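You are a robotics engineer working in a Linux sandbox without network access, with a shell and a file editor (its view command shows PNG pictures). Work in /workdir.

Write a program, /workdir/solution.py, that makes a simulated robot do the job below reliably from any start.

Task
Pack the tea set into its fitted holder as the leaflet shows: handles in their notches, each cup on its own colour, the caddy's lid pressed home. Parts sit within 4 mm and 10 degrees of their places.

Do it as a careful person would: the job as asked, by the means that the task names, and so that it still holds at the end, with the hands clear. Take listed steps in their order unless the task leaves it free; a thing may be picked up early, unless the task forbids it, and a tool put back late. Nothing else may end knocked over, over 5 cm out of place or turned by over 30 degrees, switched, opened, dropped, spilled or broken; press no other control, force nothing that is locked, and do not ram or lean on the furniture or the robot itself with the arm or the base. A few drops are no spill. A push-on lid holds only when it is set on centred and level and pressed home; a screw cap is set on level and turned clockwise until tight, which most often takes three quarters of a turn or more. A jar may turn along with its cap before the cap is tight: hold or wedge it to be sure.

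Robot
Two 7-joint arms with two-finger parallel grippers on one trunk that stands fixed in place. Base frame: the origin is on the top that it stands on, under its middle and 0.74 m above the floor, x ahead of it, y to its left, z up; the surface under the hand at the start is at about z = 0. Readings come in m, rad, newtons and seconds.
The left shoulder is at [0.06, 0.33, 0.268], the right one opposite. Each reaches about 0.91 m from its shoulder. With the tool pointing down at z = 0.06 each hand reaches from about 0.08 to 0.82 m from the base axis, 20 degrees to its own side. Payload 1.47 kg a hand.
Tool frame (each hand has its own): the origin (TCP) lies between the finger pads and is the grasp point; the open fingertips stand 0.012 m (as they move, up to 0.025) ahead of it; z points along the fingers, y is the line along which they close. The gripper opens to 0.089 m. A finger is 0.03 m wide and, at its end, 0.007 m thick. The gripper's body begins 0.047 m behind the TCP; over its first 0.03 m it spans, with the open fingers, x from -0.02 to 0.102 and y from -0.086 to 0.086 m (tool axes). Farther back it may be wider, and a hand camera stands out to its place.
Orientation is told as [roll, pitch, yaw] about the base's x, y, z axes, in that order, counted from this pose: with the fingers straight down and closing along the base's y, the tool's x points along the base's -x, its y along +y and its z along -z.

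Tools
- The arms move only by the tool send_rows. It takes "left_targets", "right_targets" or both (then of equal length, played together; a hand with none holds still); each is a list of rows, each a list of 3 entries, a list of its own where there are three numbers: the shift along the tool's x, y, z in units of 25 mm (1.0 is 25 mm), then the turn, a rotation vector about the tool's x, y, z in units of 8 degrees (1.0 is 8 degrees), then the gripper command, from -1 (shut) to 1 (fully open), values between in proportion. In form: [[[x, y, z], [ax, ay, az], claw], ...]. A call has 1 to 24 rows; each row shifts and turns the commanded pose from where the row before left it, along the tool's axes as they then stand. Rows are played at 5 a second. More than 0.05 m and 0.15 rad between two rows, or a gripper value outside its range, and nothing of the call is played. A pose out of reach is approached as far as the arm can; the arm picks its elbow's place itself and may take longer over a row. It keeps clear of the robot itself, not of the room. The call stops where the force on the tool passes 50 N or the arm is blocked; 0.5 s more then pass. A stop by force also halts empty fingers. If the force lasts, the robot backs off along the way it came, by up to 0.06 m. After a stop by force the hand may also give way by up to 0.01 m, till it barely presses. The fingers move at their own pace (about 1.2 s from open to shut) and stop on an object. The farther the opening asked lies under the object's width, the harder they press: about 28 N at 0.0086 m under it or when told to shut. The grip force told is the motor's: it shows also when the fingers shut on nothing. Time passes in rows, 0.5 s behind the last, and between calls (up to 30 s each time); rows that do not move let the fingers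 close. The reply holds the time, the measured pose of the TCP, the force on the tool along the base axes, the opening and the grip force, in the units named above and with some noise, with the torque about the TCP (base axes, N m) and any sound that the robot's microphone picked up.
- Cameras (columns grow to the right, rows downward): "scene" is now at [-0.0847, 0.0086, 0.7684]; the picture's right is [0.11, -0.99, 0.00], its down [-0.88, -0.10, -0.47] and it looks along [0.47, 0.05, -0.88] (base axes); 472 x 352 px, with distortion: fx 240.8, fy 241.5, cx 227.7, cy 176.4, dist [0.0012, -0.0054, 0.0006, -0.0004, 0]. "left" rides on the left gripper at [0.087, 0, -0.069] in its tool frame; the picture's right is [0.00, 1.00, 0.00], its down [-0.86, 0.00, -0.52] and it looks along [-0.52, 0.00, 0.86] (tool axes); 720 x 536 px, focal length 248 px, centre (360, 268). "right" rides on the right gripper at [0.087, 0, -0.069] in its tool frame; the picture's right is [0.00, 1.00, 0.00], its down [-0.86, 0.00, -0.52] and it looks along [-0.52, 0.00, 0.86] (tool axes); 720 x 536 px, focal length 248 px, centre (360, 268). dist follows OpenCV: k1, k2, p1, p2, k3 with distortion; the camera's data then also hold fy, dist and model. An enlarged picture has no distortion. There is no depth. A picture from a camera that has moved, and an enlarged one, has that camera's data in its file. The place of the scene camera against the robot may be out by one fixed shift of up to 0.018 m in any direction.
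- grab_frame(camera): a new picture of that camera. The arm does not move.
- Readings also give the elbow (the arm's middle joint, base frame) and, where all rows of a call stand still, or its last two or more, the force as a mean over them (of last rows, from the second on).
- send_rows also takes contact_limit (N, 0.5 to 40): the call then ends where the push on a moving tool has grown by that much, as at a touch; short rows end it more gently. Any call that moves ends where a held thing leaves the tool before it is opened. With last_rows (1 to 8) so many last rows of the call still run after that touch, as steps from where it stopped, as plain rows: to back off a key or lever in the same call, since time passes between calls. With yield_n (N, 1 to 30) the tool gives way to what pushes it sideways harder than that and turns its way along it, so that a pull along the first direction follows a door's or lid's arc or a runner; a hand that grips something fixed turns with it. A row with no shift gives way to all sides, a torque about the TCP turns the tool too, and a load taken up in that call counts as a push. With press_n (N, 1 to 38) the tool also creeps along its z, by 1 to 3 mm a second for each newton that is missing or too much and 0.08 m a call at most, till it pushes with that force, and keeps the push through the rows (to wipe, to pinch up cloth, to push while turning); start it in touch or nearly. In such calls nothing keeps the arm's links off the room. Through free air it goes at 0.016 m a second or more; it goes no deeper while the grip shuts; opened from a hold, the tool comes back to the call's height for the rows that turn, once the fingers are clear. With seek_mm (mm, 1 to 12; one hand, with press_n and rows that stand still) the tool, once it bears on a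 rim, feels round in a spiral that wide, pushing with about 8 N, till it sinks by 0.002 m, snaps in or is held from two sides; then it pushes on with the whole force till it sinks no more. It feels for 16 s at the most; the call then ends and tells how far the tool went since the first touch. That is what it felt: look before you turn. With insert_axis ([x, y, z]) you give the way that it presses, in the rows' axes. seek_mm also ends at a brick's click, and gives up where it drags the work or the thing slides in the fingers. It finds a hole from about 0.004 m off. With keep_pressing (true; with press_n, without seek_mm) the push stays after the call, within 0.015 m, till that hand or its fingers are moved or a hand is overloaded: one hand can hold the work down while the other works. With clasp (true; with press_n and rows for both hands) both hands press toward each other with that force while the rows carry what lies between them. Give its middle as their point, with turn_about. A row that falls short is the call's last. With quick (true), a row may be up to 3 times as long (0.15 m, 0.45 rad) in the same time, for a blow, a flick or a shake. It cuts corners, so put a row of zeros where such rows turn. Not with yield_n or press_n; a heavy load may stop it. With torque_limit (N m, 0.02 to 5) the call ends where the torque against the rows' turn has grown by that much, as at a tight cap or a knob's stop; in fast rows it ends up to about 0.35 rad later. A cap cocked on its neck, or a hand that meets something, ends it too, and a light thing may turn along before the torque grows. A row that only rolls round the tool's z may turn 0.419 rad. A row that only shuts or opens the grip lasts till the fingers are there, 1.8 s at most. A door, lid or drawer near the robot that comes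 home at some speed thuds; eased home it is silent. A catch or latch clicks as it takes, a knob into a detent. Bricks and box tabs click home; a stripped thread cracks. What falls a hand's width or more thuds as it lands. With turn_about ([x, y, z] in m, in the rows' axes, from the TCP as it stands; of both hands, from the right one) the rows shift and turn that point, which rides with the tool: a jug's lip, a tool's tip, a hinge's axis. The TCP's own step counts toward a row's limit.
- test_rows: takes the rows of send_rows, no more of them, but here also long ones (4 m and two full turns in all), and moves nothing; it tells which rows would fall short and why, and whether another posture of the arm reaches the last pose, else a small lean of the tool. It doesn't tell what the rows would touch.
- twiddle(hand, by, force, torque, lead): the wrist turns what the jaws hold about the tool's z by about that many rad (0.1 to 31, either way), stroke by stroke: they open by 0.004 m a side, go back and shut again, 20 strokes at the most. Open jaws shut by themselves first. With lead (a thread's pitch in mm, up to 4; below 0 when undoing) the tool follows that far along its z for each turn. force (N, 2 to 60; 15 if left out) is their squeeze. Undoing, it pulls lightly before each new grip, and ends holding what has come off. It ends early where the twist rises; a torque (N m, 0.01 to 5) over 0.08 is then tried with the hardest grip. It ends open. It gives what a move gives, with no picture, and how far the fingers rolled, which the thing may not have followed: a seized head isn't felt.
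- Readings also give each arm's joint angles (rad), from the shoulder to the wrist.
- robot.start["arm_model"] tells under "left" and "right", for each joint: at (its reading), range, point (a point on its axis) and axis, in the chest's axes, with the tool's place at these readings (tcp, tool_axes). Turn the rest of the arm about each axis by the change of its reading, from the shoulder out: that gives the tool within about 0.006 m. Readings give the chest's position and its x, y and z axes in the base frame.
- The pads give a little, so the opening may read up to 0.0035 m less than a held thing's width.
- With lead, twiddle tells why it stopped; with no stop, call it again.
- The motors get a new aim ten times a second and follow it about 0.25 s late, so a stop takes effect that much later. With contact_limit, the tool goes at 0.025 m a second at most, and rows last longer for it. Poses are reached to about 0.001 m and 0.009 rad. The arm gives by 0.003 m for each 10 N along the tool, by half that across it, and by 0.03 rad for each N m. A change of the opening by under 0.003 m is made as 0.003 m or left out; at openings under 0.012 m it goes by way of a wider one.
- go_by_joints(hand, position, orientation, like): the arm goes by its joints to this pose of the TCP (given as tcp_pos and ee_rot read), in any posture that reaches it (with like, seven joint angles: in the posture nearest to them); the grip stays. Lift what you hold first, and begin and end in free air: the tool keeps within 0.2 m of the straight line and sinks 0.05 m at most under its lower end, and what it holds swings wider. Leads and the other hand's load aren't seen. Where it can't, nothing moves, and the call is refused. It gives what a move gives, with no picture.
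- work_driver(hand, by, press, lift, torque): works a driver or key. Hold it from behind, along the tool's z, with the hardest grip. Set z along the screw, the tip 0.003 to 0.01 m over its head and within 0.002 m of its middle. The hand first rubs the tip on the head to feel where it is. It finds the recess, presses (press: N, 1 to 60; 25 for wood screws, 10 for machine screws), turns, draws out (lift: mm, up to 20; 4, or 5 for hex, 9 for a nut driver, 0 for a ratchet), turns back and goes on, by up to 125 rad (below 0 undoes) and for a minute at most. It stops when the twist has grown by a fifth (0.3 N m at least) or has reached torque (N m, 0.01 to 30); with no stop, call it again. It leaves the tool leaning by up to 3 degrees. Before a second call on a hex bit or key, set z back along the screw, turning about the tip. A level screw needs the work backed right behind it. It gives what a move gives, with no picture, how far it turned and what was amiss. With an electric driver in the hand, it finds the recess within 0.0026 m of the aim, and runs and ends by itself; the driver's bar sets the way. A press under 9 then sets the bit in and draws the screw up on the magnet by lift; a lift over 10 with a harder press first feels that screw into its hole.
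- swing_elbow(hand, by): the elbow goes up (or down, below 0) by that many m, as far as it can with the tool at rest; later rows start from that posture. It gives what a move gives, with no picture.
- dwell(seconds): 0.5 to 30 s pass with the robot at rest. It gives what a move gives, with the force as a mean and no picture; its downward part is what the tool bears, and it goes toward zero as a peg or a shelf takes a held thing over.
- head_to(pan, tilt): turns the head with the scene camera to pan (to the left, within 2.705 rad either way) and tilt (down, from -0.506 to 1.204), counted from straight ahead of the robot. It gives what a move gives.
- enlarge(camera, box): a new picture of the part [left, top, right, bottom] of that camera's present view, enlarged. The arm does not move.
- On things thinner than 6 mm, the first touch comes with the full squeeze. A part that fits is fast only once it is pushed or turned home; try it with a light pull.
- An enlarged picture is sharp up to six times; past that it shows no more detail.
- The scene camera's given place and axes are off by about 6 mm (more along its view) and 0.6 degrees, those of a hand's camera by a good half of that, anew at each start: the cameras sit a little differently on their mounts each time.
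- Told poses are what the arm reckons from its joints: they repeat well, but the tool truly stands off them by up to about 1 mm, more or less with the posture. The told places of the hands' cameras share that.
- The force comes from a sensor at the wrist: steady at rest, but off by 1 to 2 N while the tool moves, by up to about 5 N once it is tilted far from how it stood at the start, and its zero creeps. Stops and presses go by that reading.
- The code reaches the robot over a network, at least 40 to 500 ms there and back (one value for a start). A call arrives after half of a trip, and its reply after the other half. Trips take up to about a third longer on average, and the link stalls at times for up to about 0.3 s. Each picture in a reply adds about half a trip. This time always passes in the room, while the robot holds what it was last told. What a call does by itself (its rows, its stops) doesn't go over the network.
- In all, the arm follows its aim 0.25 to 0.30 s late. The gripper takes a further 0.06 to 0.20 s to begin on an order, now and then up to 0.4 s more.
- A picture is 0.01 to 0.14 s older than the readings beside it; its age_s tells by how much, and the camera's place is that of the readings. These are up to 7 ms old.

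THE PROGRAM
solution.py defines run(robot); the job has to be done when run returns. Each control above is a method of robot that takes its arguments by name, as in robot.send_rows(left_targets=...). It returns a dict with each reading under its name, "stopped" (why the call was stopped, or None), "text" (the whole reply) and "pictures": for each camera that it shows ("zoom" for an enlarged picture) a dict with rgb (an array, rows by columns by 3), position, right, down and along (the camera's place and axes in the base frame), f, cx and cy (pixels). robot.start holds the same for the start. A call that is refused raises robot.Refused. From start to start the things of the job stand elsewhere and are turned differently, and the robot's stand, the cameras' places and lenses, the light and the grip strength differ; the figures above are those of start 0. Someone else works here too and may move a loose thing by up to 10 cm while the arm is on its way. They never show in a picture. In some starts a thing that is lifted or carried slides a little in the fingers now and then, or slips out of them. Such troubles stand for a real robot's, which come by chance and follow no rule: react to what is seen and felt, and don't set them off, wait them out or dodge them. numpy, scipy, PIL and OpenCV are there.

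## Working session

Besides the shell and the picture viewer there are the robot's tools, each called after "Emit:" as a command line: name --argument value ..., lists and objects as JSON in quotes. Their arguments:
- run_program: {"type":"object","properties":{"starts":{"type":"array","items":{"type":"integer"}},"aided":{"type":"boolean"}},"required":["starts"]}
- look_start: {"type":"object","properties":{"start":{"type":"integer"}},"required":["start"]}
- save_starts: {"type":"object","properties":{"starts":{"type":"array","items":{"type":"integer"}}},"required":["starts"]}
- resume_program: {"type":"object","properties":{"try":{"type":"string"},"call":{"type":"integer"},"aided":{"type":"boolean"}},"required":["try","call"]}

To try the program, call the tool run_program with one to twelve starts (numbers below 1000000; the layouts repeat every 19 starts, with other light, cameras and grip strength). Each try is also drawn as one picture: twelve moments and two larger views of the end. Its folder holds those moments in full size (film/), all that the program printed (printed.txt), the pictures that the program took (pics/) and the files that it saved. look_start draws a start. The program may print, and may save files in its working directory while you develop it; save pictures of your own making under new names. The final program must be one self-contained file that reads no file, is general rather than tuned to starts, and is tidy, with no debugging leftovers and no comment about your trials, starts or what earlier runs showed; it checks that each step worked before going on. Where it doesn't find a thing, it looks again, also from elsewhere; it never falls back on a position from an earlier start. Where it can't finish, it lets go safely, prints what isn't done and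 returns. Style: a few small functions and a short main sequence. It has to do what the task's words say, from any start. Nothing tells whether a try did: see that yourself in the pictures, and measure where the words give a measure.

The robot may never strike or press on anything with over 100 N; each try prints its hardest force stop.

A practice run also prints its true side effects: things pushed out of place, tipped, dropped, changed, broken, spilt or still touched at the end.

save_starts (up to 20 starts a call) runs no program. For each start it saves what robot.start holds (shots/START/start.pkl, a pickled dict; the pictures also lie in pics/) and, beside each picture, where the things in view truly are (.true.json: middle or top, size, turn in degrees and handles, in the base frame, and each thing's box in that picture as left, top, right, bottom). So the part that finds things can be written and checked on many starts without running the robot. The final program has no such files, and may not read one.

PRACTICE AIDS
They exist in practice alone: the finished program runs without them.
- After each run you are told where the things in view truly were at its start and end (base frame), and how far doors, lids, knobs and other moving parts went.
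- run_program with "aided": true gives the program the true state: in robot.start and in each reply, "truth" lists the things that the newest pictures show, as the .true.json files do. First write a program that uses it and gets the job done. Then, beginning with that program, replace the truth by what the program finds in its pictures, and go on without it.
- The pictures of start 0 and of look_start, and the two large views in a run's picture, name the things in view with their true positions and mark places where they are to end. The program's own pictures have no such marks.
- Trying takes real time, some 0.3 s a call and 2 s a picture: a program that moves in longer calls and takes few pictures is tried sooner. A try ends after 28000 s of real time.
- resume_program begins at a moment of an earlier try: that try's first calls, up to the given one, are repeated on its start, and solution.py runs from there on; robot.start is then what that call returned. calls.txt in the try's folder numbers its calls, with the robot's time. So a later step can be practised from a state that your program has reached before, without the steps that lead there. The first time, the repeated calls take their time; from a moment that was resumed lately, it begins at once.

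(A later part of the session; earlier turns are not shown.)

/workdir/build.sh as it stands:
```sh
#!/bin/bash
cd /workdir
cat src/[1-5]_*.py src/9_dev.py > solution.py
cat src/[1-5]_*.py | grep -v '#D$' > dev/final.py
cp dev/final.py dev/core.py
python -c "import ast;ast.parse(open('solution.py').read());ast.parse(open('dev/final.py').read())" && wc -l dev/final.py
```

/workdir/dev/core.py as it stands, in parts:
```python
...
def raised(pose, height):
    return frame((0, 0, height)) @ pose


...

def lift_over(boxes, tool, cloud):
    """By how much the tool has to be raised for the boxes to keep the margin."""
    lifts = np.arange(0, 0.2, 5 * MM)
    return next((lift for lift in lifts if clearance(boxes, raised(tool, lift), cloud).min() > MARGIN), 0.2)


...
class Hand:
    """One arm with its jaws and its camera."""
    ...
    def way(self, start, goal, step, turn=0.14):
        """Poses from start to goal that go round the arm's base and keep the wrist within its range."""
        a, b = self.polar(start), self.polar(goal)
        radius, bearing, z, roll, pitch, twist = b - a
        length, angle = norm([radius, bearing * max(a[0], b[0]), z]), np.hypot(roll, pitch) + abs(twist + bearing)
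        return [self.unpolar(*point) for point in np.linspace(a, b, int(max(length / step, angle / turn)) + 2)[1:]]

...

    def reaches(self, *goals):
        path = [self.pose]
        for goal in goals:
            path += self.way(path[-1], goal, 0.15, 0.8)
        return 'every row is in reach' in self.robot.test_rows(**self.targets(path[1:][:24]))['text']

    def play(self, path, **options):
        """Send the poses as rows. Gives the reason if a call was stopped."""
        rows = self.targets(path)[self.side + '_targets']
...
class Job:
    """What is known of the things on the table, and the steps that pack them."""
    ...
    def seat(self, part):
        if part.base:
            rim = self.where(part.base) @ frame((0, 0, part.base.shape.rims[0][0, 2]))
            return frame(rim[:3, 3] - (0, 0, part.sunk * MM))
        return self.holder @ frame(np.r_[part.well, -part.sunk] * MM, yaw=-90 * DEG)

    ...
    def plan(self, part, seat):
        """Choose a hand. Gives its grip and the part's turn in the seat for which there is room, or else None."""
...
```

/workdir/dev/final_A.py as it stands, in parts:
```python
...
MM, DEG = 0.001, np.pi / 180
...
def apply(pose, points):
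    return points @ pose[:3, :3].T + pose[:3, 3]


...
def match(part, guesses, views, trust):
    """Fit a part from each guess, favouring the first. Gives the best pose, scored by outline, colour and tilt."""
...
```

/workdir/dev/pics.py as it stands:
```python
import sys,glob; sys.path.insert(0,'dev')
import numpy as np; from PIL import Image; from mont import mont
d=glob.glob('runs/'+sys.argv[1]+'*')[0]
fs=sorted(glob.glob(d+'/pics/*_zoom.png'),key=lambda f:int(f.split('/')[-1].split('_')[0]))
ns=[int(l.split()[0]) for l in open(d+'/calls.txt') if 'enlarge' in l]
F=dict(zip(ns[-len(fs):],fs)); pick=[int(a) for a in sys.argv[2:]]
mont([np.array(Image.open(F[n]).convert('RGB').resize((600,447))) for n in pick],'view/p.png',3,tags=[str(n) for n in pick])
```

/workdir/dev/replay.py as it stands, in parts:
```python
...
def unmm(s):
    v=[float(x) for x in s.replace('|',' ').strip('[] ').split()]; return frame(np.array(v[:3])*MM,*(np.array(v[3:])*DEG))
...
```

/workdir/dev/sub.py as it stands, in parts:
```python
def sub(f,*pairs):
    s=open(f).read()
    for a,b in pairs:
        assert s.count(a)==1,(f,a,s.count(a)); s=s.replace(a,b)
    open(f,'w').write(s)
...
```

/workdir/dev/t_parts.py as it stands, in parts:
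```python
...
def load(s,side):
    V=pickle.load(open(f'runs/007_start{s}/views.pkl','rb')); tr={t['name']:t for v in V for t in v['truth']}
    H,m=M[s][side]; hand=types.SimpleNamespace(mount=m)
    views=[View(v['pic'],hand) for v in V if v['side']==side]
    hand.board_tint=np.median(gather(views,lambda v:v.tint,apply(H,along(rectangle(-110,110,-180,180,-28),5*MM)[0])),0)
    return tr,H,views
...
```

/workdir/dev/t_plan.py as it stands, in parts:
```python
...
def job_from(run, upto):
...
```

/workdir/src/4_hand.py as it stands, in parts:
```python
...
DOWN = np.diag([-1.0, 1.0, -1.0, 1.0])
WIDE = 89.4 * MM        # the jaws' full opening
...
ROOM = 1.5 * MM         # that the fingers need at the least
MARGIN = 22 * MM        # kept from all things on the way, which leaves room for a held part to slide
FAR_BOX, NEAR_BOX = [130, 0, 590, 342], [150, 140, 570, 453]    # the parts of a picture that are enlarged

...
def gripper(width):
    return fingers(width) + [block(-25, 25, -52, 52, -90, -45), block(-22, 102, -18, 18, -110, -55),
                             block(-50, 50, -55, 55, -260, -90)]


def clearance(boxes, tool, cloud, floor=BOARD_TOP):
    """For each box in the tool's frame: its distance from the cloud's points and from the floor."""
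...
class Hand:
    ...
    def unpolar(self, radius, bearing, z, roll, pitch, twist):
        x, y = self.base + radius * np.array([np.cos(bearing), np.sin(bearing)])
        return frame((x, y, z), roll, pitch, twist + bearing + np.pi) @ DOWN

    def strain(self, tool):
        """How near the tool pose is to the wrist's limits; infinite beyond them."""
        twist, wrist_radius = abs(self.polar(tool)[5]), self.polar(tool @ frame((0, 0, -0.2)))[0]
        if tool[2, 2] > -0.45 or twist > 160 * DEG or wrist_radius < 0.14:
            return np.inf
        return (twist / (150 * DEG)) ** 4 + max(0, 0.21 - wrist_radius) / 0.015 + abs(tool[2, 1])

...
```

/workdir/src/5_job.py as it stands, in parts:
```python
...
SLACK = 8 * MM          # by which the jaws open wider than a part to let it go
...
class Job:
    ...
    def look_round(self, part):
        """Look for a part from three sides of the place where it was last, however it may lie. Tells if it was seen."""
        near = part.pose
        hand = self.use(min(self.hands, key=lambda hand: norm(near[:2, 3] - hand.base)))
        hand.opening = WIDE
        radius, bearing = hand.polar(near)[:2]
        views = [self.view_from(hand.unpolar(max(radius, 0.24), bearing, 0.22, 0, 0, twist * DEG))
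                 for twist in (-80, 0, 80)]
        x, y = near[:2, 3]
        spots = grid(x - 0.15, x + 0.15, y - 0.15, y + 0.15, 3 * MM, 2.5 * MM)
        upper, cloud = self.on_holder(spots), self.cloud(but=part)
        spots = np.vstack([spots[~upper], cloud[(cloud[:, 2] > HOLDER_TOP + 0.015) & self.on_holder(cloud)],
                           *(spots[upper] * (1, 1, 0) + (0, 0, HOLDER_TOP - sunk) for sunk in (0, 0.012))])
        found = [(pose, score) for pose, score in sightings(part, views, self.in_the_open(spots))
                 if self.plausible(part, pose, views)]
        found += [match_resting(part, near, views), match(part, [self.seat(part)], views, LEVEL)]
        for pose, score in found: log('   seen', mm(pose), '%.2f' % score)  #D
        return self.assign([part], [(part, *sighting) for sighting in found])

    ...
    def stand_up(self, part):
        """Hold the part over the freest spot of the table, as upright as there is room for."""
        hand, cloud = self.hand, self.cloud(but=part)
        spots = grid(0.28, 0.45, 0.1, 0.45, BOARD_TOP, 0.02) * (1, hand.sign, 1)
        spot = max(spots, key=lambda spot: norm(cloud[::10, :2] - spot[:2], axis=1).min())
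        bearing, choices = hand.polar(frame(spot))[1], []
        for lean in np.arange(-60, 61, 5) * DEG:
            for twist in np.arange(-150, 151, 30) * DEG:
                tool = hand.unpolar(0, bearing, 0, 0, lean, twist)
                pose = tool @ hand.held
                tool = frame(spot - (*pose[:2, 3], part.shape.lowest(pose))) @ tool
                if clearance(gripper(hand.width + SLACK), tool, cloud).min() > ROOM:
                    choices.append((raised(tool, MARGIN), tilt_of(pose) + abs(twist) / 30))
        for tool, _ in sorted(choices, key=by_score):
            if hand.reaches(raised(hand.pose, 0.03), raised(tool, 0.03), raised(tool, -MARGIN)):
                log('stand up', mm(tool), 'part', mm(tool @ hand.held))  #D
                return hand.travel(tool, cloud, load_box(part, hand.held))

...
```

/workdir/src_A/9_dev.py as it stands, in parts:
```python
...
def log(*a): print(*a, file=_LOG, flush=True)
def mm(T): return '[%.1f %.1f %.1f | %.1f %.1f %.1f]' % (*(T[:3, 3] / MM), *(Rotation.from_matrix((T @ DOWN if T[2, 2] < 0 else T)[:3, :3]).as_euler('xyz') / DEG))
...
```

View /workdir/view/room.png

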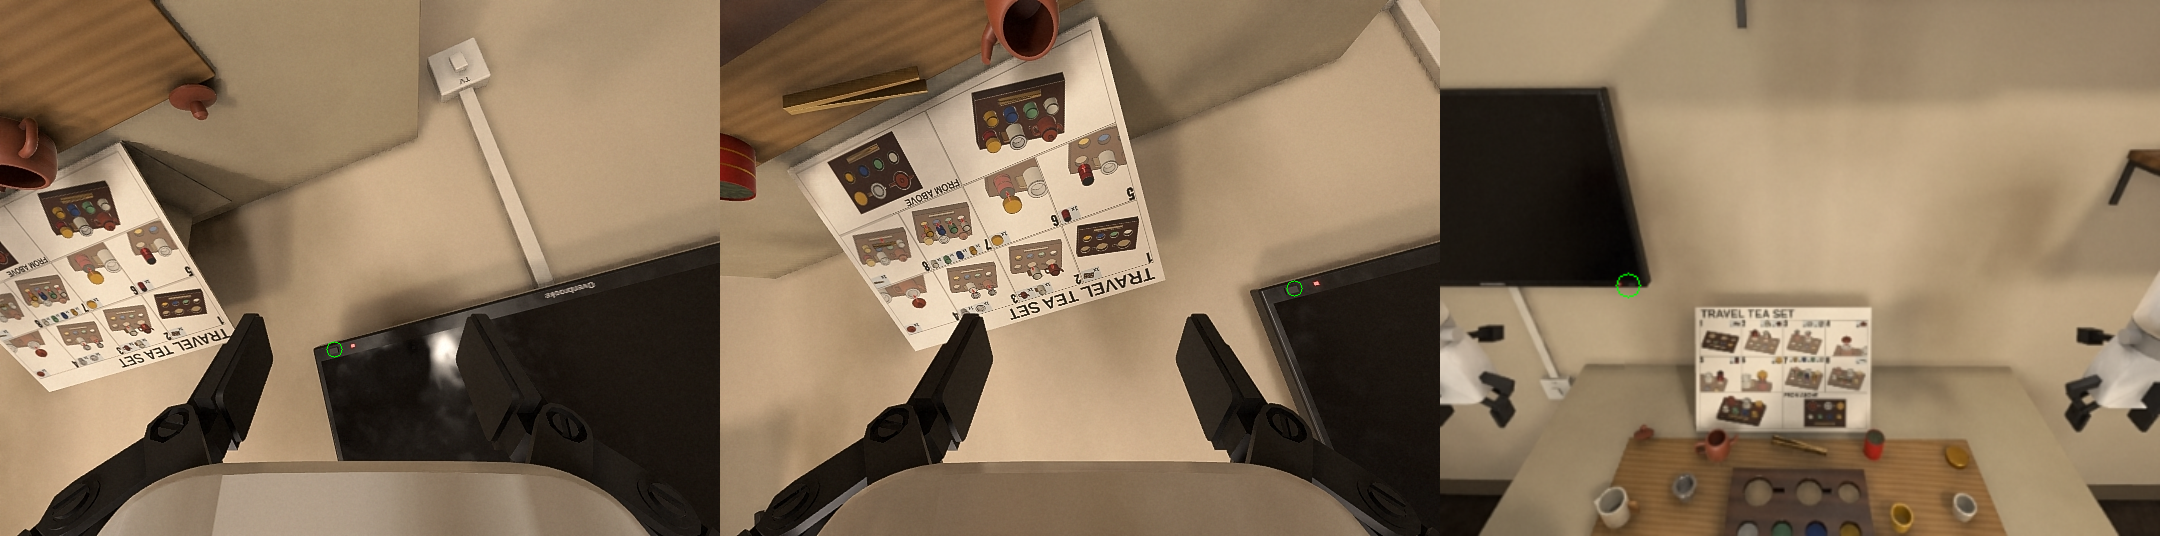

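```bash
cd /workdir && grep -l television shots/*/pics/*.true.json | head -3; python - <<'E'
import json,glob
seen=set()
for f in glob.glob('shots/*/pics/*.true.json'):
    d=json.load(open(f)); d=d if isinstance(d,list) else d.get('things',d)
    for t in d:
        if 'televi' in str(t): seen.add(str({k:v for k,v in t.items() if k!='box'})[:160])
print('\n'.join(sorted(seen)))
import sys; sys.path.insert(0,'dev')
from sub import *
sub('src/4_hand.py',('''FAR_BOX, NEAR_BOX =''','''FARTHEST = 0.66         # that any part of a hand goes ahead: things hang on the wall behind the table
FAR_BOX, NEAR_BOX ='''),
('''        """How near the tool pose is to the wrist's limits; infinite beyond them."""
''','''        """How near the tool pose is to the wrist's limits; infinite beyond them, or too near the wall."""
'''),
('''        if tool[2, 2] > -0.45 or twist > 160 * DEG or wrist_radius < 0.14:
''','''        ahead = apply(tool, np.vstack(gripper(WIDE)))[:, 0].max()
        if tool[2, 2] > -0.45 or twist > 160 * DEG or wrist_radius < 0.14 or ahead > FARTHEST:
'''))
sub('src/5_job.py',('hand.unpolar(max(radius, 0.24), bearing','hand.unpolar(np.clip(radius, 0.24, 0.49), bearing'),
('''                if clearance(gripper(hand.width + SLACK), tool, cloud).min() > ROOM:''','''                if hand.strain(tool) < np.inf and clearance(gripper(hand.width + SLACK), tool, cloud).min() > ROOM:'''))
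E
./build.sh && cp dev/final_A.py solution.py && python - <<'E'
import sys,re,glob; sys.path.insert(0,'dev')
from replay import *
G=np.vstack(gripper(WIDE)); out=[]
for f in sorted(glob.glob('runs/0[2-3]*/log.txt')):
    last=''
    for l in open(f):
        if l.startswith(('plan','stand','SETB')): last=l[:50].strip()
        m=re.match(r'   rows (\w+) \d+ \{.*?\} (\[.*?\])',l)
        if m:
            T=unmm(m[2])@DOWN; p=apply(T,G); k=p[:,0].argmax(); out.append((round(p[k,0],3),np.round(p[k,1:],2).tolist(),f[5:-8],m[1],m[2],last))
for o in sorted(out,reverse=True)[:25]: print(o)
E
(for s in 1 2; do timeout 500 python dev/t_moved.py $s 2 > /tmp/mc$s.txt 2>&1 & done; wait; tail -n 30 /tmp/mc[12].txt)
```

```text
1157 dev/final.py
(np.float64(0.701), [0.28, 0.33], '024_start68', 'left', '[597.2 275.0 218.6 | -0.1 -0.4 174.4]', 'SETBACK infuser no grip has room')
(np.float64(0.697), [0.28, 0.4], '034_start1017', 'left', '[496.2 262.2 217.5 | 0.3 -36.0 168.5]', 'stand up [427.0 447.5 59.5 | 0.0 -40.0 -162.1] par')
(np.float64(0.693), [0.28, 0.41], '035_start1022', 'left', '[529.5 311.7 196.3 | -1.1 -24.9 -168.5]', 'plan teapot lid left (105, 180, 0) (105, 180, 0) 4')
(np.float64(0.693), [0.28, 0.36], '035_start1022', 'left', '[529.4 312.2 145.8 | -1.1 -25.0 -168.5]', 'plan teapot lid left (105, 180, 0) (105, 180, 0) 4')
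(np.float64(0.693), [0.27, 0.3], '024_start68', 'left', '[597.8 276.9 219.8 | -0.1 -0.1 -105.5]', 'SETBACK infuser no grip has room')
(np.float64(0.693), [0.27, 0.26], '024_start68', 'left', '[597.7 275.6 220.4 | -0.1 0.3 93.9]', 'SETBACK infuser no grip has room')
(np.float64(0.693), [-0.32, 0.31], '031_start1016', 'right', '[525.8 -262.8 108.5 | 0.2 -28.1 -179.9]', 'plan green cup right (0, 180, 0) (0, 0, 0) 0.05 0.')
(np.float64(0.686), [-0.32, 0.32], '024_start66', 'right', '[526.1 -262.4 106.9 | 0.4 -26.3 180.0]', 'plan green cup right (0, 180, 0) (0, 0, 0) 0.02 0.')
(np.float64(0.68), [0.28, 0.28], '025_start72', 'left', '[576.6 270.3 219.9 | 0.1 0.1 173.4]', 'SETBACK caddy it was not found')
(np.float64(0.68), [0.27, 0.28], '025_start72', 'left', '[577.0 267.9 219.5 | -0.3 0.3 173.1]', 'SETBACK caddy no grip has room')
(np.float64(0.68), [0.27, 0.28], '025_start72', 'left', '[576.9 268.9 220.3 | 0.1 0.2 173.0]', 'SETBACK caddy it was not found')
(np.float64(0.679), [0.29, 0.26], '026_start72', 'left', '[524.5 346.0 45.1 | 0.3 -24.7 180.0]', 'plan teapot lid left (0, 180, 0) (0, 135, 0) 0.62')
(np.float64(0.679), [0.29, 0.26], '026_start72', 'left', '[524.4 346.0 44.8 | 0.3 -24.7 180.0]', 'plan teapot lid left (0, 180, 0) (0, 135, 0) 0.62')
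(np.float64(0.679), [-0.45, 0.25], '025_start71', 'right', '[452.7 -443.0 99.0 | 0.3 -45.1 163.9]', 'stand up [452.5 -443.8 76.5 | 0.0 -45.0 163.9] par')
(np.float64(0.679), [-0.45, 0.24], '025_start71', 'right', '[452.2 -443.7 96.7 | 0.3 -45.2 163.8]', 'stand up [452.5 -443.8 76.5 | 0.0 -45.0 163.9] par')
(np.float64(0.679), [-0.45, 0.22], '025_start71', 'right', '[452.0 -443.7 76.7 | 0.3 -45.2 163.9]', 'stand up [452.5 -443.8 76.5 | 0.0 -45.0 163.9] par')
(np.float64(0.679), [-0.45, 0.2], '025_start71', 'right', '[452.8 -443.6 48.8 | 0.3 -45.1 163.9]', 'stand up [452.5 -443.8 76.5 | 0.0 -45.0 163.9] par')
(np.float64(0.678), [0.29, 0.28], '035_start1022', 'left', '[524.8 345.4 59.8 | 0.2 -24.5 -180.0]', 'plan teapot lid left (0, 180, 0) (0, 135, 0) 0.62')
(np.float64(0.678), [0.29, 0.28], '026_start72', 'left', '[523.7 345.8 59.9 | 0.3 -24.7 180.0]', 'plan teapot lid left (0, 180, 0) (0, 135, 0) 0.62')
(np.float64(0.678), [0.29, 0.26], '035_start1022', 'left', '[524.8 345.5 44.7 | 0.2 -24.5 -180.0]', 'plan teapot lid left (0, 180, 0) (0, 135, 0) 0.62')
(np.float64(0.678), [0.29, 0.26], '035_start1022', 'left', '[524.7 345.5 44.6 | 0.2 -24.5 -180.0]', 'plan teapot lid left (0, 180, 0) (0, 135, 0) 0.62')
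(np.float64(0.678), [-0.45, 0.25], '024_start68', 'right', '[452.9 -444.1 98.7 | 0.1 -44.6 163.7]', 'stand up [452.3 -443.8 76.1 | 0.0 -45.0 163.9] par')
(np.float64(0.678), [-0.45, 0.2], '025_start71', 'right', '[451.7 -443.6 48.7 | 0.3 -45.1 163.9]', 'stand up [452.5 -443.8 76.5 | 0.0 -45.0 163.9] par')
(np.float64(0.678), [-0.45, 0.2], '024_start68', 'right', '[452.4 -443.6 48.6 | 0.1 -44.7 163.8]', 'stand up [452.3 -443.8 76.1 | 0.0 -45.0 163.9] par')
(np.float64(0.677), [-0.45, 0.23], '024_start68', 'right', '[452.4 -443.5 77.5 | 0.0 -44.7 163.8]', 'stand up [452.3 -443.8 76.1 | 0.0 -45.0 163.9] par')
==> /tmp/mc1.txt <==
0 tongs [514.4 -93.2 6.2 | 0.0 0.0 -90.8] no room
1 tongs [432.2 -44.5 5.9 | 0.0 0.0 -86.2] no room
3 tongs [438.7 80.7 6.7 | 0.0 0.0 84.4] no room
4 tongs [517.0 -70.1 0.3 | 0.0 0.0 -88.4] no room
6 tongs [443.1 -49.4 5.9 | 0.0 0.0 -89.3] no room
7 teapot lid [166.8 310.4 0.3 | 0.0 0.0 10.9] wrist 0.165 (-15, 165, 0)
7 tongs [357.2 -86.8 6.1 | 0.0 0.0 -0.4] no room
8 tongs [511.3 -36.9 5.8 | 0.0 0.0 -97.9] no room
13 teapot lid [157.5 372.7 0.2 | 0.0 0.0 -9.1] wrist 0.163 (-15, 210, 0)
14 tongs [439.2 -115.3 5.6 | 0.0 0.0 -92.6] no room
15 tongs [559.3 -15.5 0.1 | 0.0 0.0 79.1] not searched
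18 tongs [512.6 -27.7 6.0 | 0.0 0.0 -83.9] no room
19 layouts 456 moves 12 {('tongs', 'no ro'): 9, ('teapot lid', 'wrist'): 2, ('tongs', 'not s'): 1}

==> /tmp/mc2.txt <==
0 tongs [567.6 -89.6 0.4 | 0.0 0.0 -82.6] not searched
0 tongs [568.2 -48.4 0.3 | 0.0 0.0 -80.3] not searched
4 tongs [516.3 -154.7 0.2 | 0.0 0.0 -85.5] no room
6 caddy lid [582.2 -256.7 -0.2 | 0.0 0.0 -18.7] no room
6 tongs [440.4 36.7 6.2 | 0.0 0.0 -94.3] no room
7 yellow cup [582.8 -5.3 0.5 | 0.0 0.0 4.3] not searched
15 tongs [445.7 -63.3 6.1 | 0.0 0.0 85.0] no room
16 tongs [563.3 78.0 -0.1 | 0.0 0.0 -98.7] not searched
19 layouts 456 moves 8 {('tongs', 'not s'): 3, ('tongs', 'no ro'): 3, ('caddy lid', 'no ro'): 1, ('yellow cup', 'not s'): 1}
```

```bash
cd /workdir && python - <<'E'
import sys; sys.path.insert(0,'dev')
from sub import *
sub('src/4_hand.py',
('''        ahead = apply(tool, np.vstack(gripper(WIDE)))[:, 0].max()
''',''),('or ahead > FARTHEST:','or near_wall(tool):'),
('''def lift_over(''','''def near_wall(tool):
    return apply(tool, np.vstack(gripper(0)))[:, 0].max() > FARTHEST


def lift_over('''),
('''    def reaches(self, *goals):
        path = [self.pose]
        for goal in goals:
            path += self.way(path[-1], goal, 0.15, 0.8)
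''','''    def reaches(self, *goals):
        """Whether the arm can go through the goals, and keep off the wall on the way."""
        path = [self.pose]
        for goal in goals:
            path += self.way(path[-1], goal, 0.15, 0.8)
        if any(map(near_wall, path[1:])):
            return False
'''))
sub('src/5_job.py',
('''                if hand.strain(tool) < np.inf and clearance(''','''                if clearance('''))
E
./build.sh && cp dev/final_A.py solution.py && cat > dev/t_wall.py <<'E'
"""Plan every part of every layout (also moved at random) with an arm that reaches everything: does the wall rule block any?"""
import sys,os; sys.path.insert(0,'dev')
from t_plan import *
import core
runs={}
for d in sorted(glob.glob('runs/*')):
    if os.path.exists(d+'/log.txt'):
        L=open(d+'/log.txt').read().split('\n'); k=[i for i,l in enumerate(L) if l.startswith('leaflet')]
        if k and sum(l.startswith('found') for l in L[:k[0]])==12 and '025_start72' not in d: runs[int(d.split('start')[1])%19]=(d[5:],k[0]+1)
real=core.Hand.reaches; N=[0]
def reaches(s,*g):
    r=real(s,*g); N[0]+=not r; return r
core.Hand.reaches=reaches
def use(s,h):
    if h is not s.hand: h.pose=h.home
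    s.hand=h; return h
core.Job.use=use
for lay,(run,upto) in sorted(runs.items()):
    job,P=job_from(run,upto)
    for h in job.hands: h.pose=h.home; h.robot.test_rows=lambda **k:{'text':'every row is in reach'}
    for cup,w in zip([p for p in job.parts if p.shape is core.CUP],core.CUP_WELLS): cup.well=w
    for part in job.parts:
        N[0]=0; plan=job.plan(part,job.seat(part))
        if not plan or N[0] or part.leans[-1]: print(lay,part.name,mm(part.pose),job.hand.side,'refused',N[0],'lean',part.leans,'' if plan else 'NO PLAN',flush=True)
        if plan: job.hand.pose=raised(job.seat(part)@plan[1]@plan[0],.05)
        part.pose,part.packed=inv(job.holder)@job.seat(part),True
print(len(runs))
E
(timeout 550 python dev/t_wall.py > /tmp/w.txt 2>&1 & timeout 550 python dev/t_moved.py 2 2 > /tmp/mc2.txt 2>&1; wait; cat /tmp/w.txt /tmp/mc2.txt)
```

```text
1163 dev/final.py
0 sieve [226.3 421.5 6.1 | 1.4 0.8 0.0] left refused 0 lean (-15,) 
1 sieve [206.2 334.4 5.7 | -1.0 -1.2 0.0] left refused 0 lean (-15,) 
1 green cup [508.2 -380.9 5.1 | 0.6 23.4 0.0] right refused 0 lean (15,) 
2 pitcher [227.7 297.0 5.6 | -0.1 0.3 -17.0] left refused 0 lean (-15,) 
2 sieve [219.3 434.3 6.3 | 0.3 -0.7 -0.0] left refused 0 lean (-15,) 
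2 blue cup [195.8 -290.5 6.0 | -0.5 -27.1 1.7] right refused 0 lean (-30,) 
3 pitcher [192.7 280.1 5.6 | -11.5 10.1 129.8] left refused 0 lean (45,) 
3 sieve [176.9 389.4 0.6 | -0.2 -0.2 0.0] left refused 0 lean (-15,) 
3 blue cup [77.3 -207.9 0.1 | -1.0 -0.7 0.0] right refused 0 lean (-15,) 
4 blue cup [186.4 -467.5 3.5 | 1.1 -16.5 -0.2] right refused 0 lean (-15,) 
5 pitcher [188.1 371.5 6.2 | -12.8 9.0 100.7] left refused 0 lean (-30,) 
5 sieve [174.5 234.8 1.0 | 0.0 -0.7 0.0] left refused 0 lean (-15,) 
5 blue cup [224.6 -297.3 6.1 | -1.2 0.3 0.0] right refused 0 lean (-15,) 
6 sieve [185.1 293.1 4.0 | -1.6 -12.6 0.1] left refused 0 lean (-30,) 
6 teapot lid [184.7 197.0 3.6 | 0.2 -15.0 -0.1] left refused 0 lean (-15,) 
6 blue cup [218.5 -291.8 6.0 | -0.9 -0.8 0.0] right refused 0 lean (-15,) 
7 sieve [188.9 468.0 4.9 | -0.1 -15.4 -0.1] left refused 0 lean (-15,) 
7 teapot lid [201.7 269.9 6.1 | 0.4 -0.7 0.0] left refused 0 lean (-15,) 
7 blue cup [185.8 -207.2 3.2 | -0.5 -15.3 0.0] right refused 0 lean (-15,) 
8 sieve [181.1 296.2 3.8 | -1.6 -11.6 -0.2] left refused 0 lean (-30,) 
9 sieve [186.9 399.8 4.5 | -0.5 -14.0 0.1] left refused 0 lean (-30,) 
9 green cup [504.6 -265.3 6.5 | -0.4 28.4 0.0] right refused 0 lean (15,) 
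10 sieve [174.9 296.5 0.2 | -1.5 -0.5 -0.0] left refused 0 lean (-30,) 
11 sieve [190.0 355.1 5.4 | -0.1 -16.6 0.0] left refused 0 lean (-45,) 
12 sieve [167.4 451.2 0.1 | -1.0 -0.4 0.0] left refused 0 lean (-15,) 
13 sieve [182.9 242.1 3.8 | -0.6 -11.6 0.1] left refused 0 lean (-30,) 
13 green cup [215.5 -259.4 6.0 | -2.1 0.1 0.0] right refused 0 lean (-15,) 
13 blue cup [188.3 -326.6 3.5 | 0.5 -17.7 0.1] right refused 0 lean (-30,) 
15 sieve [203.5 259.2 6.3 | -0.1 -0.2 0.0] left refused 0 lean (-15,) 
15 teapot lid [506.5 345.6 5.6 | 0.4 23.3 -0.0] left refused 0 lean (15,) 
15 green cup [223.7 -250.2 6.1 | -0.1 -2.9 0.0] right refused 0 lean (-15,) 
15 blue cup [234.8 -370.0 6.4 | 0.5 -2.9 -0.0] right refused 0 lean (-15,) 
16 sieve [196.2 433.7 6.8 | -1.7 1.0 -0.0] left refused 0 lean (-15,) 
17 sieve [164.5 360.7 0.3 | -1.8 -0.3 -0.0] left refused 0 lean (-30,) 
18 sieve [195.8 333.5 6.9 | -2.1 -23.0 1.4] left refused 0 lean (-45,) 
19
0 tongs [567.6 -89.6 0.4 | 0.0 0.0 -82.6] not searched
0 tongs [568.2 -48.4 0.3 | 0.0 0.0 -80.3] not searched
4 tongs [516.3 -154.7 0.2 | 0.0 0.0 -85.5] no room
6 tongs [440.4 36.7 6.2 | 0.0 0.0 -94.3] no room
7 yellow cup [582.8 -5.3 0.5 | 0.0 0.0 4.3] not searched
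15 tongs [445.7 -63.3 6.1 | 0.0 0.0 85.0] no room
16 tongs [563.3 78.0 -0.1 | 0.0 0.0 -98.7] not searched
19 layouts 456 moves 7 {('tongs', 'not s'): 3, ('tongs', 'no ro'): 3, ('yellow cup', 'not s'): 1}
```

```bash
cd /workdir && ./build.sh && cp dev/final.py dev/final_B.py && cp dev/final.py solution.py && awk 'length>120' solution.py | wc -l; python -m pyflakes solution.py 2>&1 | head; diff dev/final_A.py solution.py; md5sum solution.py
```

```text
1163 dev/final.py
0
python3.13: No module named pyflakes
10c10
< from functools import cached_property
---
> from functools import cached_property, partial
549a550
> FARTHEST = 0.66         # that any part of a hand goes ahead: things hang on the wall behind the table
573,574c574,575
< def clearance(boxes, tool, cloud):
<     """For each box in the tool's frame: its distance from the cloud's points and from the board's top."""
---
> def clearance(boxes, tool, cloud, floor=BOARD_TOP):
>     """For each box in the tool's frame: its distance from the cloud's points and from the floor."""
579c580,584
<                       apply(tool, np.array(boxes))[..., 2].min(1) - BOARD_TOP)
---
>                       apply(tool, np.array(boxes))[..., 2].min(1) - floor)
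> 
> 
> def near_wall(tool):
>     return apply(tool, np.vstack(gripper(0)))[:, 0].max() > FARTHEST
630c635
<         """How near the tool pose is to the wrist's limits; infinite beyond them."""
---
>         """How near the tool pose is to the wrist's limits; infinite beyond them, or too near the wall."""
632c637
<         if tool[2, 2] > -0.45 or twist > 160 * DEG or wrist_radius < 0.14:
---
>         if tool[2, 2] > -0.45 or twist > 160 * DEG or wrist_radius < 0.14 or near_wall(tool):
649a655
>         """Whether the arm can go through the goals, and keep off the wall on the way."""
652a659,660
>         if any(map(near_wall, path[1:])):
>             return False
794c802
<         return spots[(x < 0) | (abs(y) > 0.25)]
---
>         return spots[(x < 0) | (abs(y) > 0.23)]
906c914
<         views = [self.view_from(hand.unpolar(max(radius, 0.24), bearing, 0.22, 0, 0, twist * DEG))
---
>         views = [self.view_from(hand.unpolar(np.clip(radius, 0.24, 0.49), bearing, 0.22, 0, 0, twist * DEG))
934c942,943
<         boxes, costs = gripper(part.hold.width * MM + spare), {}
---
>         floor, costs = np.clip(part.shape.lowest(pose), TABLE_TOP, BOARD_TOP), {}
>         room_at = partial(clearance, gripper(part.hold.width * MM + spare), cloud=cloud, floor=floor)
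938,939c947,948
<             if strain < np.inf and all(clearance(boxes, backed(tool, by), cloud).min() > ROOM for by in (0, *approach)):
<                 tightness = np.maximum(6 * MM / clearance(boxes, tool, cloud) - 0.4, 0).sum()
---
>             if strain < np.inf and all(room_at(backed(tool, by)).min() > ROOM for by in (0, *approach)):
>                 tightness = np.maximum(6 * MM / room_at(tool) - 0.4, 0).sum()
1097c1106
<         """Push the lid home with the shut fingertips on its middle, till it snaps."""
---
>         """Push the lid home with the shut fingertips on its middle, harder each time, till it snaps."""
1102c1111
<         for _ in range(2):
---
>         for force in (22, 30, 38, 38):
1105c1114
<             hand.play([hand.pose] * 15, press_n=38)
---
>             hand.play([hand.pose] * 12, press_n=force)
d502ee7c81cd12c7ad7f9db8e9116006  solution.py
```

Emit:
run_program --starts '[1025,1026,1027,1028,1029]'

```text
start 1025: the program ran to its end; ended at 1181 s after 485 calls; force stops 0; side effects: none; picture: runs/037_start1025/film.png
truly, at the start (base frame, m): clay teapot middle [0.394, 0.195, 0.032], turned -104.0 degrees; deep infuser middle [0.403, 0.394, 0.021], turned -66.0 degrees; clay teapot lid middle [0.206, 0.19, 0.02], turned 15.0 degrees; white pitcher middle [0.293, 0.197, 0.035], turned -168.0 degrees; shallow sieve middle [0.193, 0.335, 0.014], turned 25.0 degrees; small white cup middle [0.415, -0.402, 0.024], turned 69.0 degrees; small green cup middle [0.238, -0.258, 0.024], turned 104.0 degrees; small blue cup middle [0.28, -0.324, 0.024], turned 77.0 degrees; small yellow cup middle [0.311, -0.239, 0.024], turned 19.0 degrees; red tea caddy middle [0.453, -0.205, 0.034], turned -30.0 degrees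; bamboo tongs middle [0.465, -0.02, 0.014], turned -90.0 degrees; gold caddy lid middle [0.479, -0.361, 0.014], turned -177.0 degrees; fitted tea holder middle [0.32, -0.02, 0.02], turned -90.0 degrees; tea board middle [0.35, -0.02, 0.003], turned -90.0 degrees; tea set leaflet middle [0.625, -0.02, 0.133], turned -90.0 degrees
truly, at the end (base frame, m): clay teapot middle [0.369, 0.061, 0.046], turned -90.0 degrees; deep infuser middle [0.368, 0.062, 0.058], turned -141.0 degrees; clay teapot lid middle [0.368, 0.061, 0.082], turned -15.0 degrees; white pitcher middle [0.369, -0.048, 0.049], turned -90.0 degrees; shallow sieve middle [0.369, -0.041, 0.073], turned -39.0 degrees; small white cup middle [0.294, 0.076, 0.038], turned 114.0 degrees; small green cup middle [0.294, 0.013, 0.038], turned 149.0 degrees; small blue cup middle [0.294, -0.052, 0.038], turned 166.0 degrees; small yellow cup middle [0.294, -0.116, 0.038], turned -42.0 degrees; red tea caddy middle [0.369, -0.122, 0.048], turned 1.0 degrees; bamboo tongs middle [0.247, -0.019, 0.036], turned -90.0 degrees; gold caddy lid middle [0.369, -0.122, 0.072], turned -147.0 degrees
truly, parts that move: television wall switch turns from -8 (shut) to 8 (open) degrees: 8 at the start, 8 to 8 on the way, 8 at the end
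infuser: stopped in row 15 (left hand): the held thing left the tool; the commanded pose is now the measured one
infuser: it was not found
infuser: the infuser had to be set down elsewhere first
infuser: it was not found
infuser: it was not found
infuser: the infuser had to be set down elsewhere first
The tea set is packed.

start 1026: the program ran to its end; ended at 814 s after 330 calls; force stops 0; side effects: none; picture: runs/037_start1026/film.png
truly, at the start (base frame, m): clay teapot middle [0.466, 0.24, 0.032], turned -78.0 degrees; deep infuser middle [0.422, 0.442, 0.021], turned -43.0 degrees; clay teapot lid middle [0.494, 0.377, 0.02], turned -177.0 degrees; white pitcher middle [0.239, 0.248, 0.035], turned -170.0 degrees; shallow sieve middle [0.225, 0.421, 0.015], turned -51.0 degrees; small white cup middle [0.404, -0.357, 0.024], turned -133.0 degrees; small green cup middle [0.39, -0.255, 0.024], turned 153.0 degrees; small blue cup middle [0.289, -0.247, 0.024], turned 37.0 degrees; small yellow cup middle [0.379, -0.179, 0.024], turned -105.0 degrees; red tea caddy middle [0.445, -0.18, 0.034], turned -90.0 degrees; bamboo tongs middle [0.493, -0.035, 0.014], turned -80.0 degrees; gold caddy lid middle [0.182, -0.081, 0.011], turned -14.0 degrees; tea set leaflet middle [0.625, 0.03, 0.133], turned -90.0 degrees; fitted tea holder middle [0.32, 0.03, 0.02], turned -90.0 degrees; tea board middle [0.35, 0.03, 0.003], turned -90.0 degrees
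truly, at the end (base frame, m): clay teapot middle [0.368, 0.111, 0.046], turned -90.0 degrees; deep infuser middle [0.368, 0.112, 0.058], turned 164.0 degrees; clay teapot lid middle [0.369, 0.112, 0.082], turned 122.0 degrees; white pitcher middle [0.368, 0.004, 0.049], turned -90.0 degrees; shallow sieve middle [0.368, 0.008, 0.073], turned 156.0 degrees; small white cup middle [0.294, 0.126, 0.038], turned -116.0 degrees; small green cup middle [0.294, 0.062, 0.038], turned -127.0 degrees; small blue cup middle [0.295, -0.001, 0.038], turned 22.0 degrees; small yellow cup middle [0.295, -0.066, 0.038], turned -13.0 degrees; red tea caddy middle [0.368, -0.073, 0.048], turned -30.0 degrees; bamboo tongs middle [0.247, 0.03, 0.036], turned -90.0 degrees; gold caddy lid middle [0.368, -0.073, 0.072], turned 47.0 degrees
sieve: stopped in row 9 (left hand): the held thing left the tool; the commanded pose is now the measured one
The tea set is packed.

start 1027: the program ran to its end; ended at 683 s after 321 calls; force stops 0; side effects: none; picture: runs/037_start1027/film.png
truly, at the start (base frame, m): clay teapot middle [0.418, 0.185, 0.032], turned 146.0 degrees; deep infuser middle [0.435, 0.316, 0.024], turned 61.0 degrees; clay teapot lid middle [0.286, 0.378, 0.02], turned 95.0 degrees; white pitcher middle [0.26, 0.207, 0.035], turned -139.0 degrees; shallow sieve middle [0.204, 0.333, 0.015], turned -61.0 degrees; small white cup middle [0.41, -0.287, 0.024], turned -168.0 degrees; small green cup middle [0.515, -0.382, 0.022], turned -141.0 degrees; small blue cup middle [0.298, -0.3, 0.024], turned -15.0 degrees; small yellow cup middle [0.401, -0.21, 0.024], turned -36.0 degrees; red tea caddy middle [0.475, -0.179, 0.034], turned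 -169.0 degrees; bamboo tongs middle [0.465, -0.02, 0.014], turned -90.0 degrees; gold caddy lid middle [0.359, -0.398, 0.014], turned 155.0 degrees; tea set leaflet middle [0.626, -0.088, 0.133], turned -90.0 degrees; fitted tea holder middle [0.32, -0.02, 0.02], turned -90.0 degrees; tea board middle [0.35, -0.02, 0.003], turned -90.0 degrees
truly, at the end (base frame, m): clay teapot middle [0.368, 0.062, 0.046], turned -90.0 degrees; deep infuser middle [0.369, 0.062, 0.058], turned 48.0 degrees; clay teapot lid middle [0.368, 0.062, 0.082], turned 50.0 degrees; white pitcher middle [0.368, -0.048, 0.049], turned -90.0 degrees; shallow sieve middle [0.368, -0.042, 0.073], turned -123.0 degrees; small white cup middle [0.294, 0.076, 0.038], turned -167.0 degrees; small green cup middle [0.295, 0.012, 0.038], turned -38.0 degrees; small blue cup middle [0.295, -0.052, 0.038], turned 1.0 degrees; small yellow cup middle [0.295, -0.116, 0.038], turned -141.0 degrees; red tea caddy middle [0.369, -0.123, 0.048], turned -140.0 degrees; bamboo tongs middle [0.248, -0.02, 0.036], turned -90.0 degrees; gold caddy lid middle [0.369, -0.123, 0.072], turned -176.0 degrees
The tea set is packed.

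start 1028: the program ran to its end; ended at 801 s after 323 calls; force stops 0; side effects: none; picture: runs/037_start1028/film.png
truly, at the start (base frame, m): clay teapot middle [0.426, 0.288, 0.032], turned 87.0 degrees; deep infuser middle [0.416, 0.494, 0.021], turned 104.0 degrees; clay teapot lid middle [0.415, 0.412, 0.02], turned 120.0 degrees; white pitcher middle [0.232, 0.296, 0.035], turned -17.0 degrees; shallow sieve middle [0.218, 0.434, 0.015], turned -157.0 degrees; small white cup middle [0.248, -0.156, 0.024], turned 75.0 degrees; small green cup middle [0.373, -0.288, 0.024], turned -97.0 degrees; small blue cup middle [0.187, -0.29, 0.022], turned -18.0 degrees; small yellow cup middle [0.4, -0.125, 0.024], turned 153.0 degrees; red tea caddy middle [0.477, -0.099, 0.034], turned -124.0 degrees; bamboo tongs middle [0.458, 0.138, 0.014], turned -79.0 degrees; gold caddy lid middle [0.414, -0.199, 0.014], turned 41.0 degrees; tea set leaflet middle [0.626, 0.138, 0.133], turned -90.0 degrees; fitted tea holder middle [0.32, 0.08, 0.02], turned -90.0 degrees; tea board middle [0.35, 0.08, 0.003], turned -90.0 degrees
truly, at the end (base frame, m): clay teapot middle [0.368, 0.161, 0.046], turned -90.0 degrees; deep infuser middle [0.368, 0.161, 0.058], turned -47.0 degrees; clay teapot lid middle [0.368, 0.161, 0.082], turned 105.0 degrees; white pitcher middle [0.368, 0.053, 0.049], turned -90.0 degrees; shallow sieve middle [0.368, 0.057, 0.073], turned 98.0 degrees; small white cup middle [0.294, 0.177, 0.038], turned 91.0 degrees; small green cup middle [0.294, 0.112, 0.038], turned -62.0 degrees; small blue cup middle [0.294, 0.048, 0.038], turned 116.0 degrees; small yellow cup middle [0.295, -0.016, 0.038], turned -117.0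 degrees; red tea caddy middle [0.368, -0.022, 0.048], turned -79.0 degrees; bamboo tongs middle [0.247, 0.081, 0.036], turned -90.0 degrees; gold caddy lid middle [0.368, -0.022, 0.072], turned 41.0 degrees
The tea set is packed.

start 1029: the program ran to its end; ended at 777 s after 398 calls; force stops 0; side effects: none; picture: runs/037_start1029/film.png
truly, at the start (base frame, m): clay teapot middle [0.425, 0.301, 0.032], turned 110.0 degrees; deep infuser middle [0.38, 0.408, 0.024], turned -170.0 degrees; clay teapot lid middle [0.361, 0.489, 0.018], turned -157.0 degrees; white pitcher middle [0.182, 0.284, 0.033], turned 130.0 degrees; shallow sieve middle [0.177, 0.39, 0.009], turned 126.0 degrees; small white cup middle [0.347, -0.248, 0.024], turned -11.0 degrees; small green cup middle [0.224, -0.101, 0.024], turned -80.0 degrees; small blue cup middle [0.077, -0.207, 0.018], turned -1.0 degrees; small yellow cup middle [0.385, -0.116, 0.024], turned -15.0 degrees; red tea caddy middle [0.466, -0.136, 0.034], turned 135.0 degrees; bamboo tongs middle [0.446, 0.144, 0.014], turned 99.0 degrees; gold caddy lid middle [0.444, -0.286, 0.014], turned -28.0 degrees; tea set leaflet middle [0.621, 0.093, 0.133], turned -89.0 degrees; tea board middle [0.35, 0.08, 0.003], turned -90.0 degrees; fitted tea holder middle [0.32, 0.08, 0.02], turned -90.0 degrees
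truly, at the end (base frame, m): clay teapot middle [0.368, 0.161, 0.046], turned -90.0 degrees; deep infuser middle [0.368, 0.161, 0.058], turned 120.0 degrees; clay teapot lid middle [0.368, 0.161, 0.082], turned 84.0 degrees; white pitcher middle [0.369, 0.053, 0.049], turned -90.0 degrees; shallow sieve middle [0.368, 0.058, 0.073], turned 37.0 degrees; small white cup middle [0.295, 0.176, 0.038], turned 21.0 degrees; small green cup middle [0.294, 0.112, 0.038], turned -80.0 degrees; small blue cup middle [0.294, 0.049, 0.038], turned 43.0 degrees; small yellow cup middle [0.294, -0.016, 0.038], turned 75.0 degrees; red tea caddy middle [0.369, -0.023, 0.048], turned -180.0 degrees; bamboo tongs middle [0.247, 0.081, 0.036], turned -90.0 degrees; gold caddy lid middle [0.369, -0.023, 0.072], turned 2.0 degrees
pitcher: the pitcher had to be set down elsewhere first
The tea set is packed.
```

```bash
cd /workdir && awk '{printf "%s:%s%s ", $1, substr($4,1,3), ($4=="enlarge"? "@" int($2):"")}' runs/037_start1025/calls.txt | cut -c600-3200; ls runs/037_start1025/pics | head -5; cat dev/replay.py
```

```text
:sen 78:enl@225 79:sen 80:enl@231 81:sen 82:sen 83:sen 84:sen 85:enl@238 86:tes 87:tes 88:sen 89:enl@246 90:sen 91:sen 92:sen 93:sen 94:enl@253 95:sen 96:sen 97:sen 98:sen 99:sen 100:sen 101:go_ 102:sen 103:enl@272 104:sen 105:enl@276 106:sen 107:enl@280 108:sen 109:sen 110:sen 111:go_ 112:sen 113:sen 114:sen 115:go_ 116:sen 117:enl@306 118:sen 119:enl@310 120:sen 121:sen 122:enl@316 123:sen 124:enl@320 125:sen 126:sen 127:enl@329 128:sen 129:sen 130:enl@336 131:sen 132:sen 133:sen 134:go_ 135:sen 136:enl@377 137:sen 138:enl@380 139:sen 140:sen 141:enl@387 142:sen 143:enl@391 144:sen 145:sen 146:enl@400 147:sen 148:sen 149:enl@407 150:sen 151:enl@441 152:sen 153:enl@444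 154:sen 155:enl@448 156:tes 157:tes 158:sen 159:enl@469 160:sen 161:sen 162:sen 163:sen 164:enl@476 165:sen 166:tes 167:sen 168:sen 169:sen 170:sen 171:sen 172:sen 173:sen 174:go_ 175:sen 176:enl@500 177:sen 178:enl@504 179:sen 180:enl@507 181:sen 182:sen 183:sen 184:go_ 185:sen 186:enl@531 187:sen 188:enl@535 189:sen 190:enl@538 191:sen 192:sen 193:sen 194:go_ 195:sen 196:sen 197:sen 198:go_ 199:sen 200:enl@564 201:sen 202:enl@568 203:sen 204:sen 205:enl@575 206:sen 207:enl@578 208:sen 209:sen 210:enl@587 211:sen 212:sen 213:enl@594 214:sen 215:sen 216:sen 217:go_ 218:sen 219:enl@634 220:sen 221:enl@638 222:sen 223:sen 224:enl@645 225:sen 226:enl@649 227:sen 228:sen 229:enl@658 230:sen 231:sen 232:enl@665 233:sen 234:enl@699 235:sen 236:enl@703 237:sen 238:enl@706 239:tes 240:tes 241:sen 242:enl@727 243:sen 244:sen 245:sen 246:sen 247:enl@734 248:sen 249:tes 250:sen 251:sen 252:sen 253:sen 254:sen 255:sen 256:sen 257:go_ 258:sen 259:enl@757 260:sen 261:enl@761 262:sen 263:enl@764 264:tes 265:tes 266:sen 267:enl@782 268:sen 269:sen 270:sen 271:sen 272:enl@789 273:sen 274:enl@796 275:sen 276:sen 277:sen 278:sen 279:enl@803 280:sen 281:sen 282:sen 283:go_ 284:tes 285:tes 286:sen 287:enl@817 288:sen 289:sen 290:sen 291:sen 292:enl@824 293:sen 294:sen 295:enl@834 296:sen 297:enl@836 298:sen 299:sen 300:sen 301:sen 302:enl@843 303:sen 304:sen 305:sen 306:sen 307:go_ 308:tes 309:tes 310:sen 311:enl@862 312:sen 313:sen 314:sen 315:sen 316:enl@870 317:sen 318:enl@875 319:sen 320:sen 321:sen 322:sen 323:enl@881 324:sen 325:sen 326:sen 327:go_ 328:tes 329:tes 330:sen 331:enl@899 332:sen 333:sen 334:sen 335:sen 336:enl@906 337:sen 338:enl@910 339:sen 340:sen 341:sen 342:sen 343:enl@917 344:sen 345:sen 346:sen 347:go_ 348:tes 349:tes 350:sen 351:enl@931 352:sen 353:sen 354:sen 355:sen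 356:enl@939 357:sen 358:enl@944 359:sen 360:sen 361:sen 362:sen 363:enl@950 364:sen 365:sen 366:sen 367:sen 368:sen 36
000_left.json
000_left.png
000_right.json
000_right.png
000_scene.json
import sys,pickle,types,glob,json; sys.path.insert(0,'dev')
from core import *; from show import *
from PIL import Image
NAMES={'teapot':'clay teapot','pitcher':'white pitcher','infuser':'deep infuser','sieve':'shallow sieve','teapot lid':'clay teapot lid','caddy':'red tea caddy','caddy lid':'gold caddy lid','tongs':'bamboo tongs',**{c+' cup':f'small {c} cup' for c in CUP_TINTS}}
PARTS={p.name:p for p in tea_set()}
def middle(part,pose):
    P=np.vstack(part.shape.solids); return apply(pose,(P.max(0)+P.min(0))/2)
def mm(T): return '[%.1f %.1f %.1f | %.1f %.1f %.1f]' % (*(T[:3, 3] / MM), *(Rotation.from_matrix((T @ DOWN if T[2, 2] < 0 else T)[:3, :3]).as_euler('xyz') / DEG))
def unmm(s):
    v=[float(x) for x in s.replace('|',' ').strip('[] ').split()]; return frame(np.array(v[:3])*MM,*(np.array(v[3:])*DEG))
class Run:
    def __init__(s,d):
        s.d=glob.glob('runs/'+d+'*')[0]; s.V={v['n']:v for v in pickle.load(open(s.d+'/views.pkl','rb'))}; s.h={}; s.files=dict(zip(s.V,sorted(glob.glob(s.d+'/pics/*_zoom.png'),key=lambda f:int(f.split('/')[-1].split('_')[0]))))
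        for side in ('left','right'):
            s.h[side]=types.SimpleNamespace(side=side,mount=[v['mount'] for v in s.V.values() if v['side']==side][-1],board_tint=0)
        for side,h in s.h.items():
            vs=[s.view(n) for n in [n for n,v in s.V.items() if v['side']==side][:6]]
            H=unmm([l for l in open(s.d+'/log.txt') if l.startswith('holder '+side)][0].split('[')[1].split(']')[0]); h.holder=s.holder=H
            h.board_tint=np.median(gather(vs,lambda v:v.tint,apply(H,along(rectangle(-110,110,-180,180,-28),5*MM)[0])),0)
    def view(s,n):
        v=s.V[n]; pic=dict(v['pic'],rgb=np.array(Image.open(s.files[n]).convert('RGB')))
        w=View(pic,s.h[v['side']],[apply(v['pose'],f) for f in fingers(v['width'])]); w.rgb=pic['rgb']/255; w.tool=v['pose']; w.truth={t['name']:t for t in v['truth'] or []}; return w
def full(v,items=()):
    im=(v.rgb*255*(.75+.25*v.clear[...,None])).astype(np.uint8)
    for sh,p,col in items:
        for u in v.pixels(outline(sh,p,v,3*MM)[0]): cv2.circle(im,(int(u[0]*16),int(u[1]*16)),16,col,-1,cv2.LINE_AA,4)
    return im
```

```bash
cd /workdir && python dev/pics.py 037_start1025 103 105 107 153 159 164 176 178 180 236 242 247
```

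```text
(no output)
```

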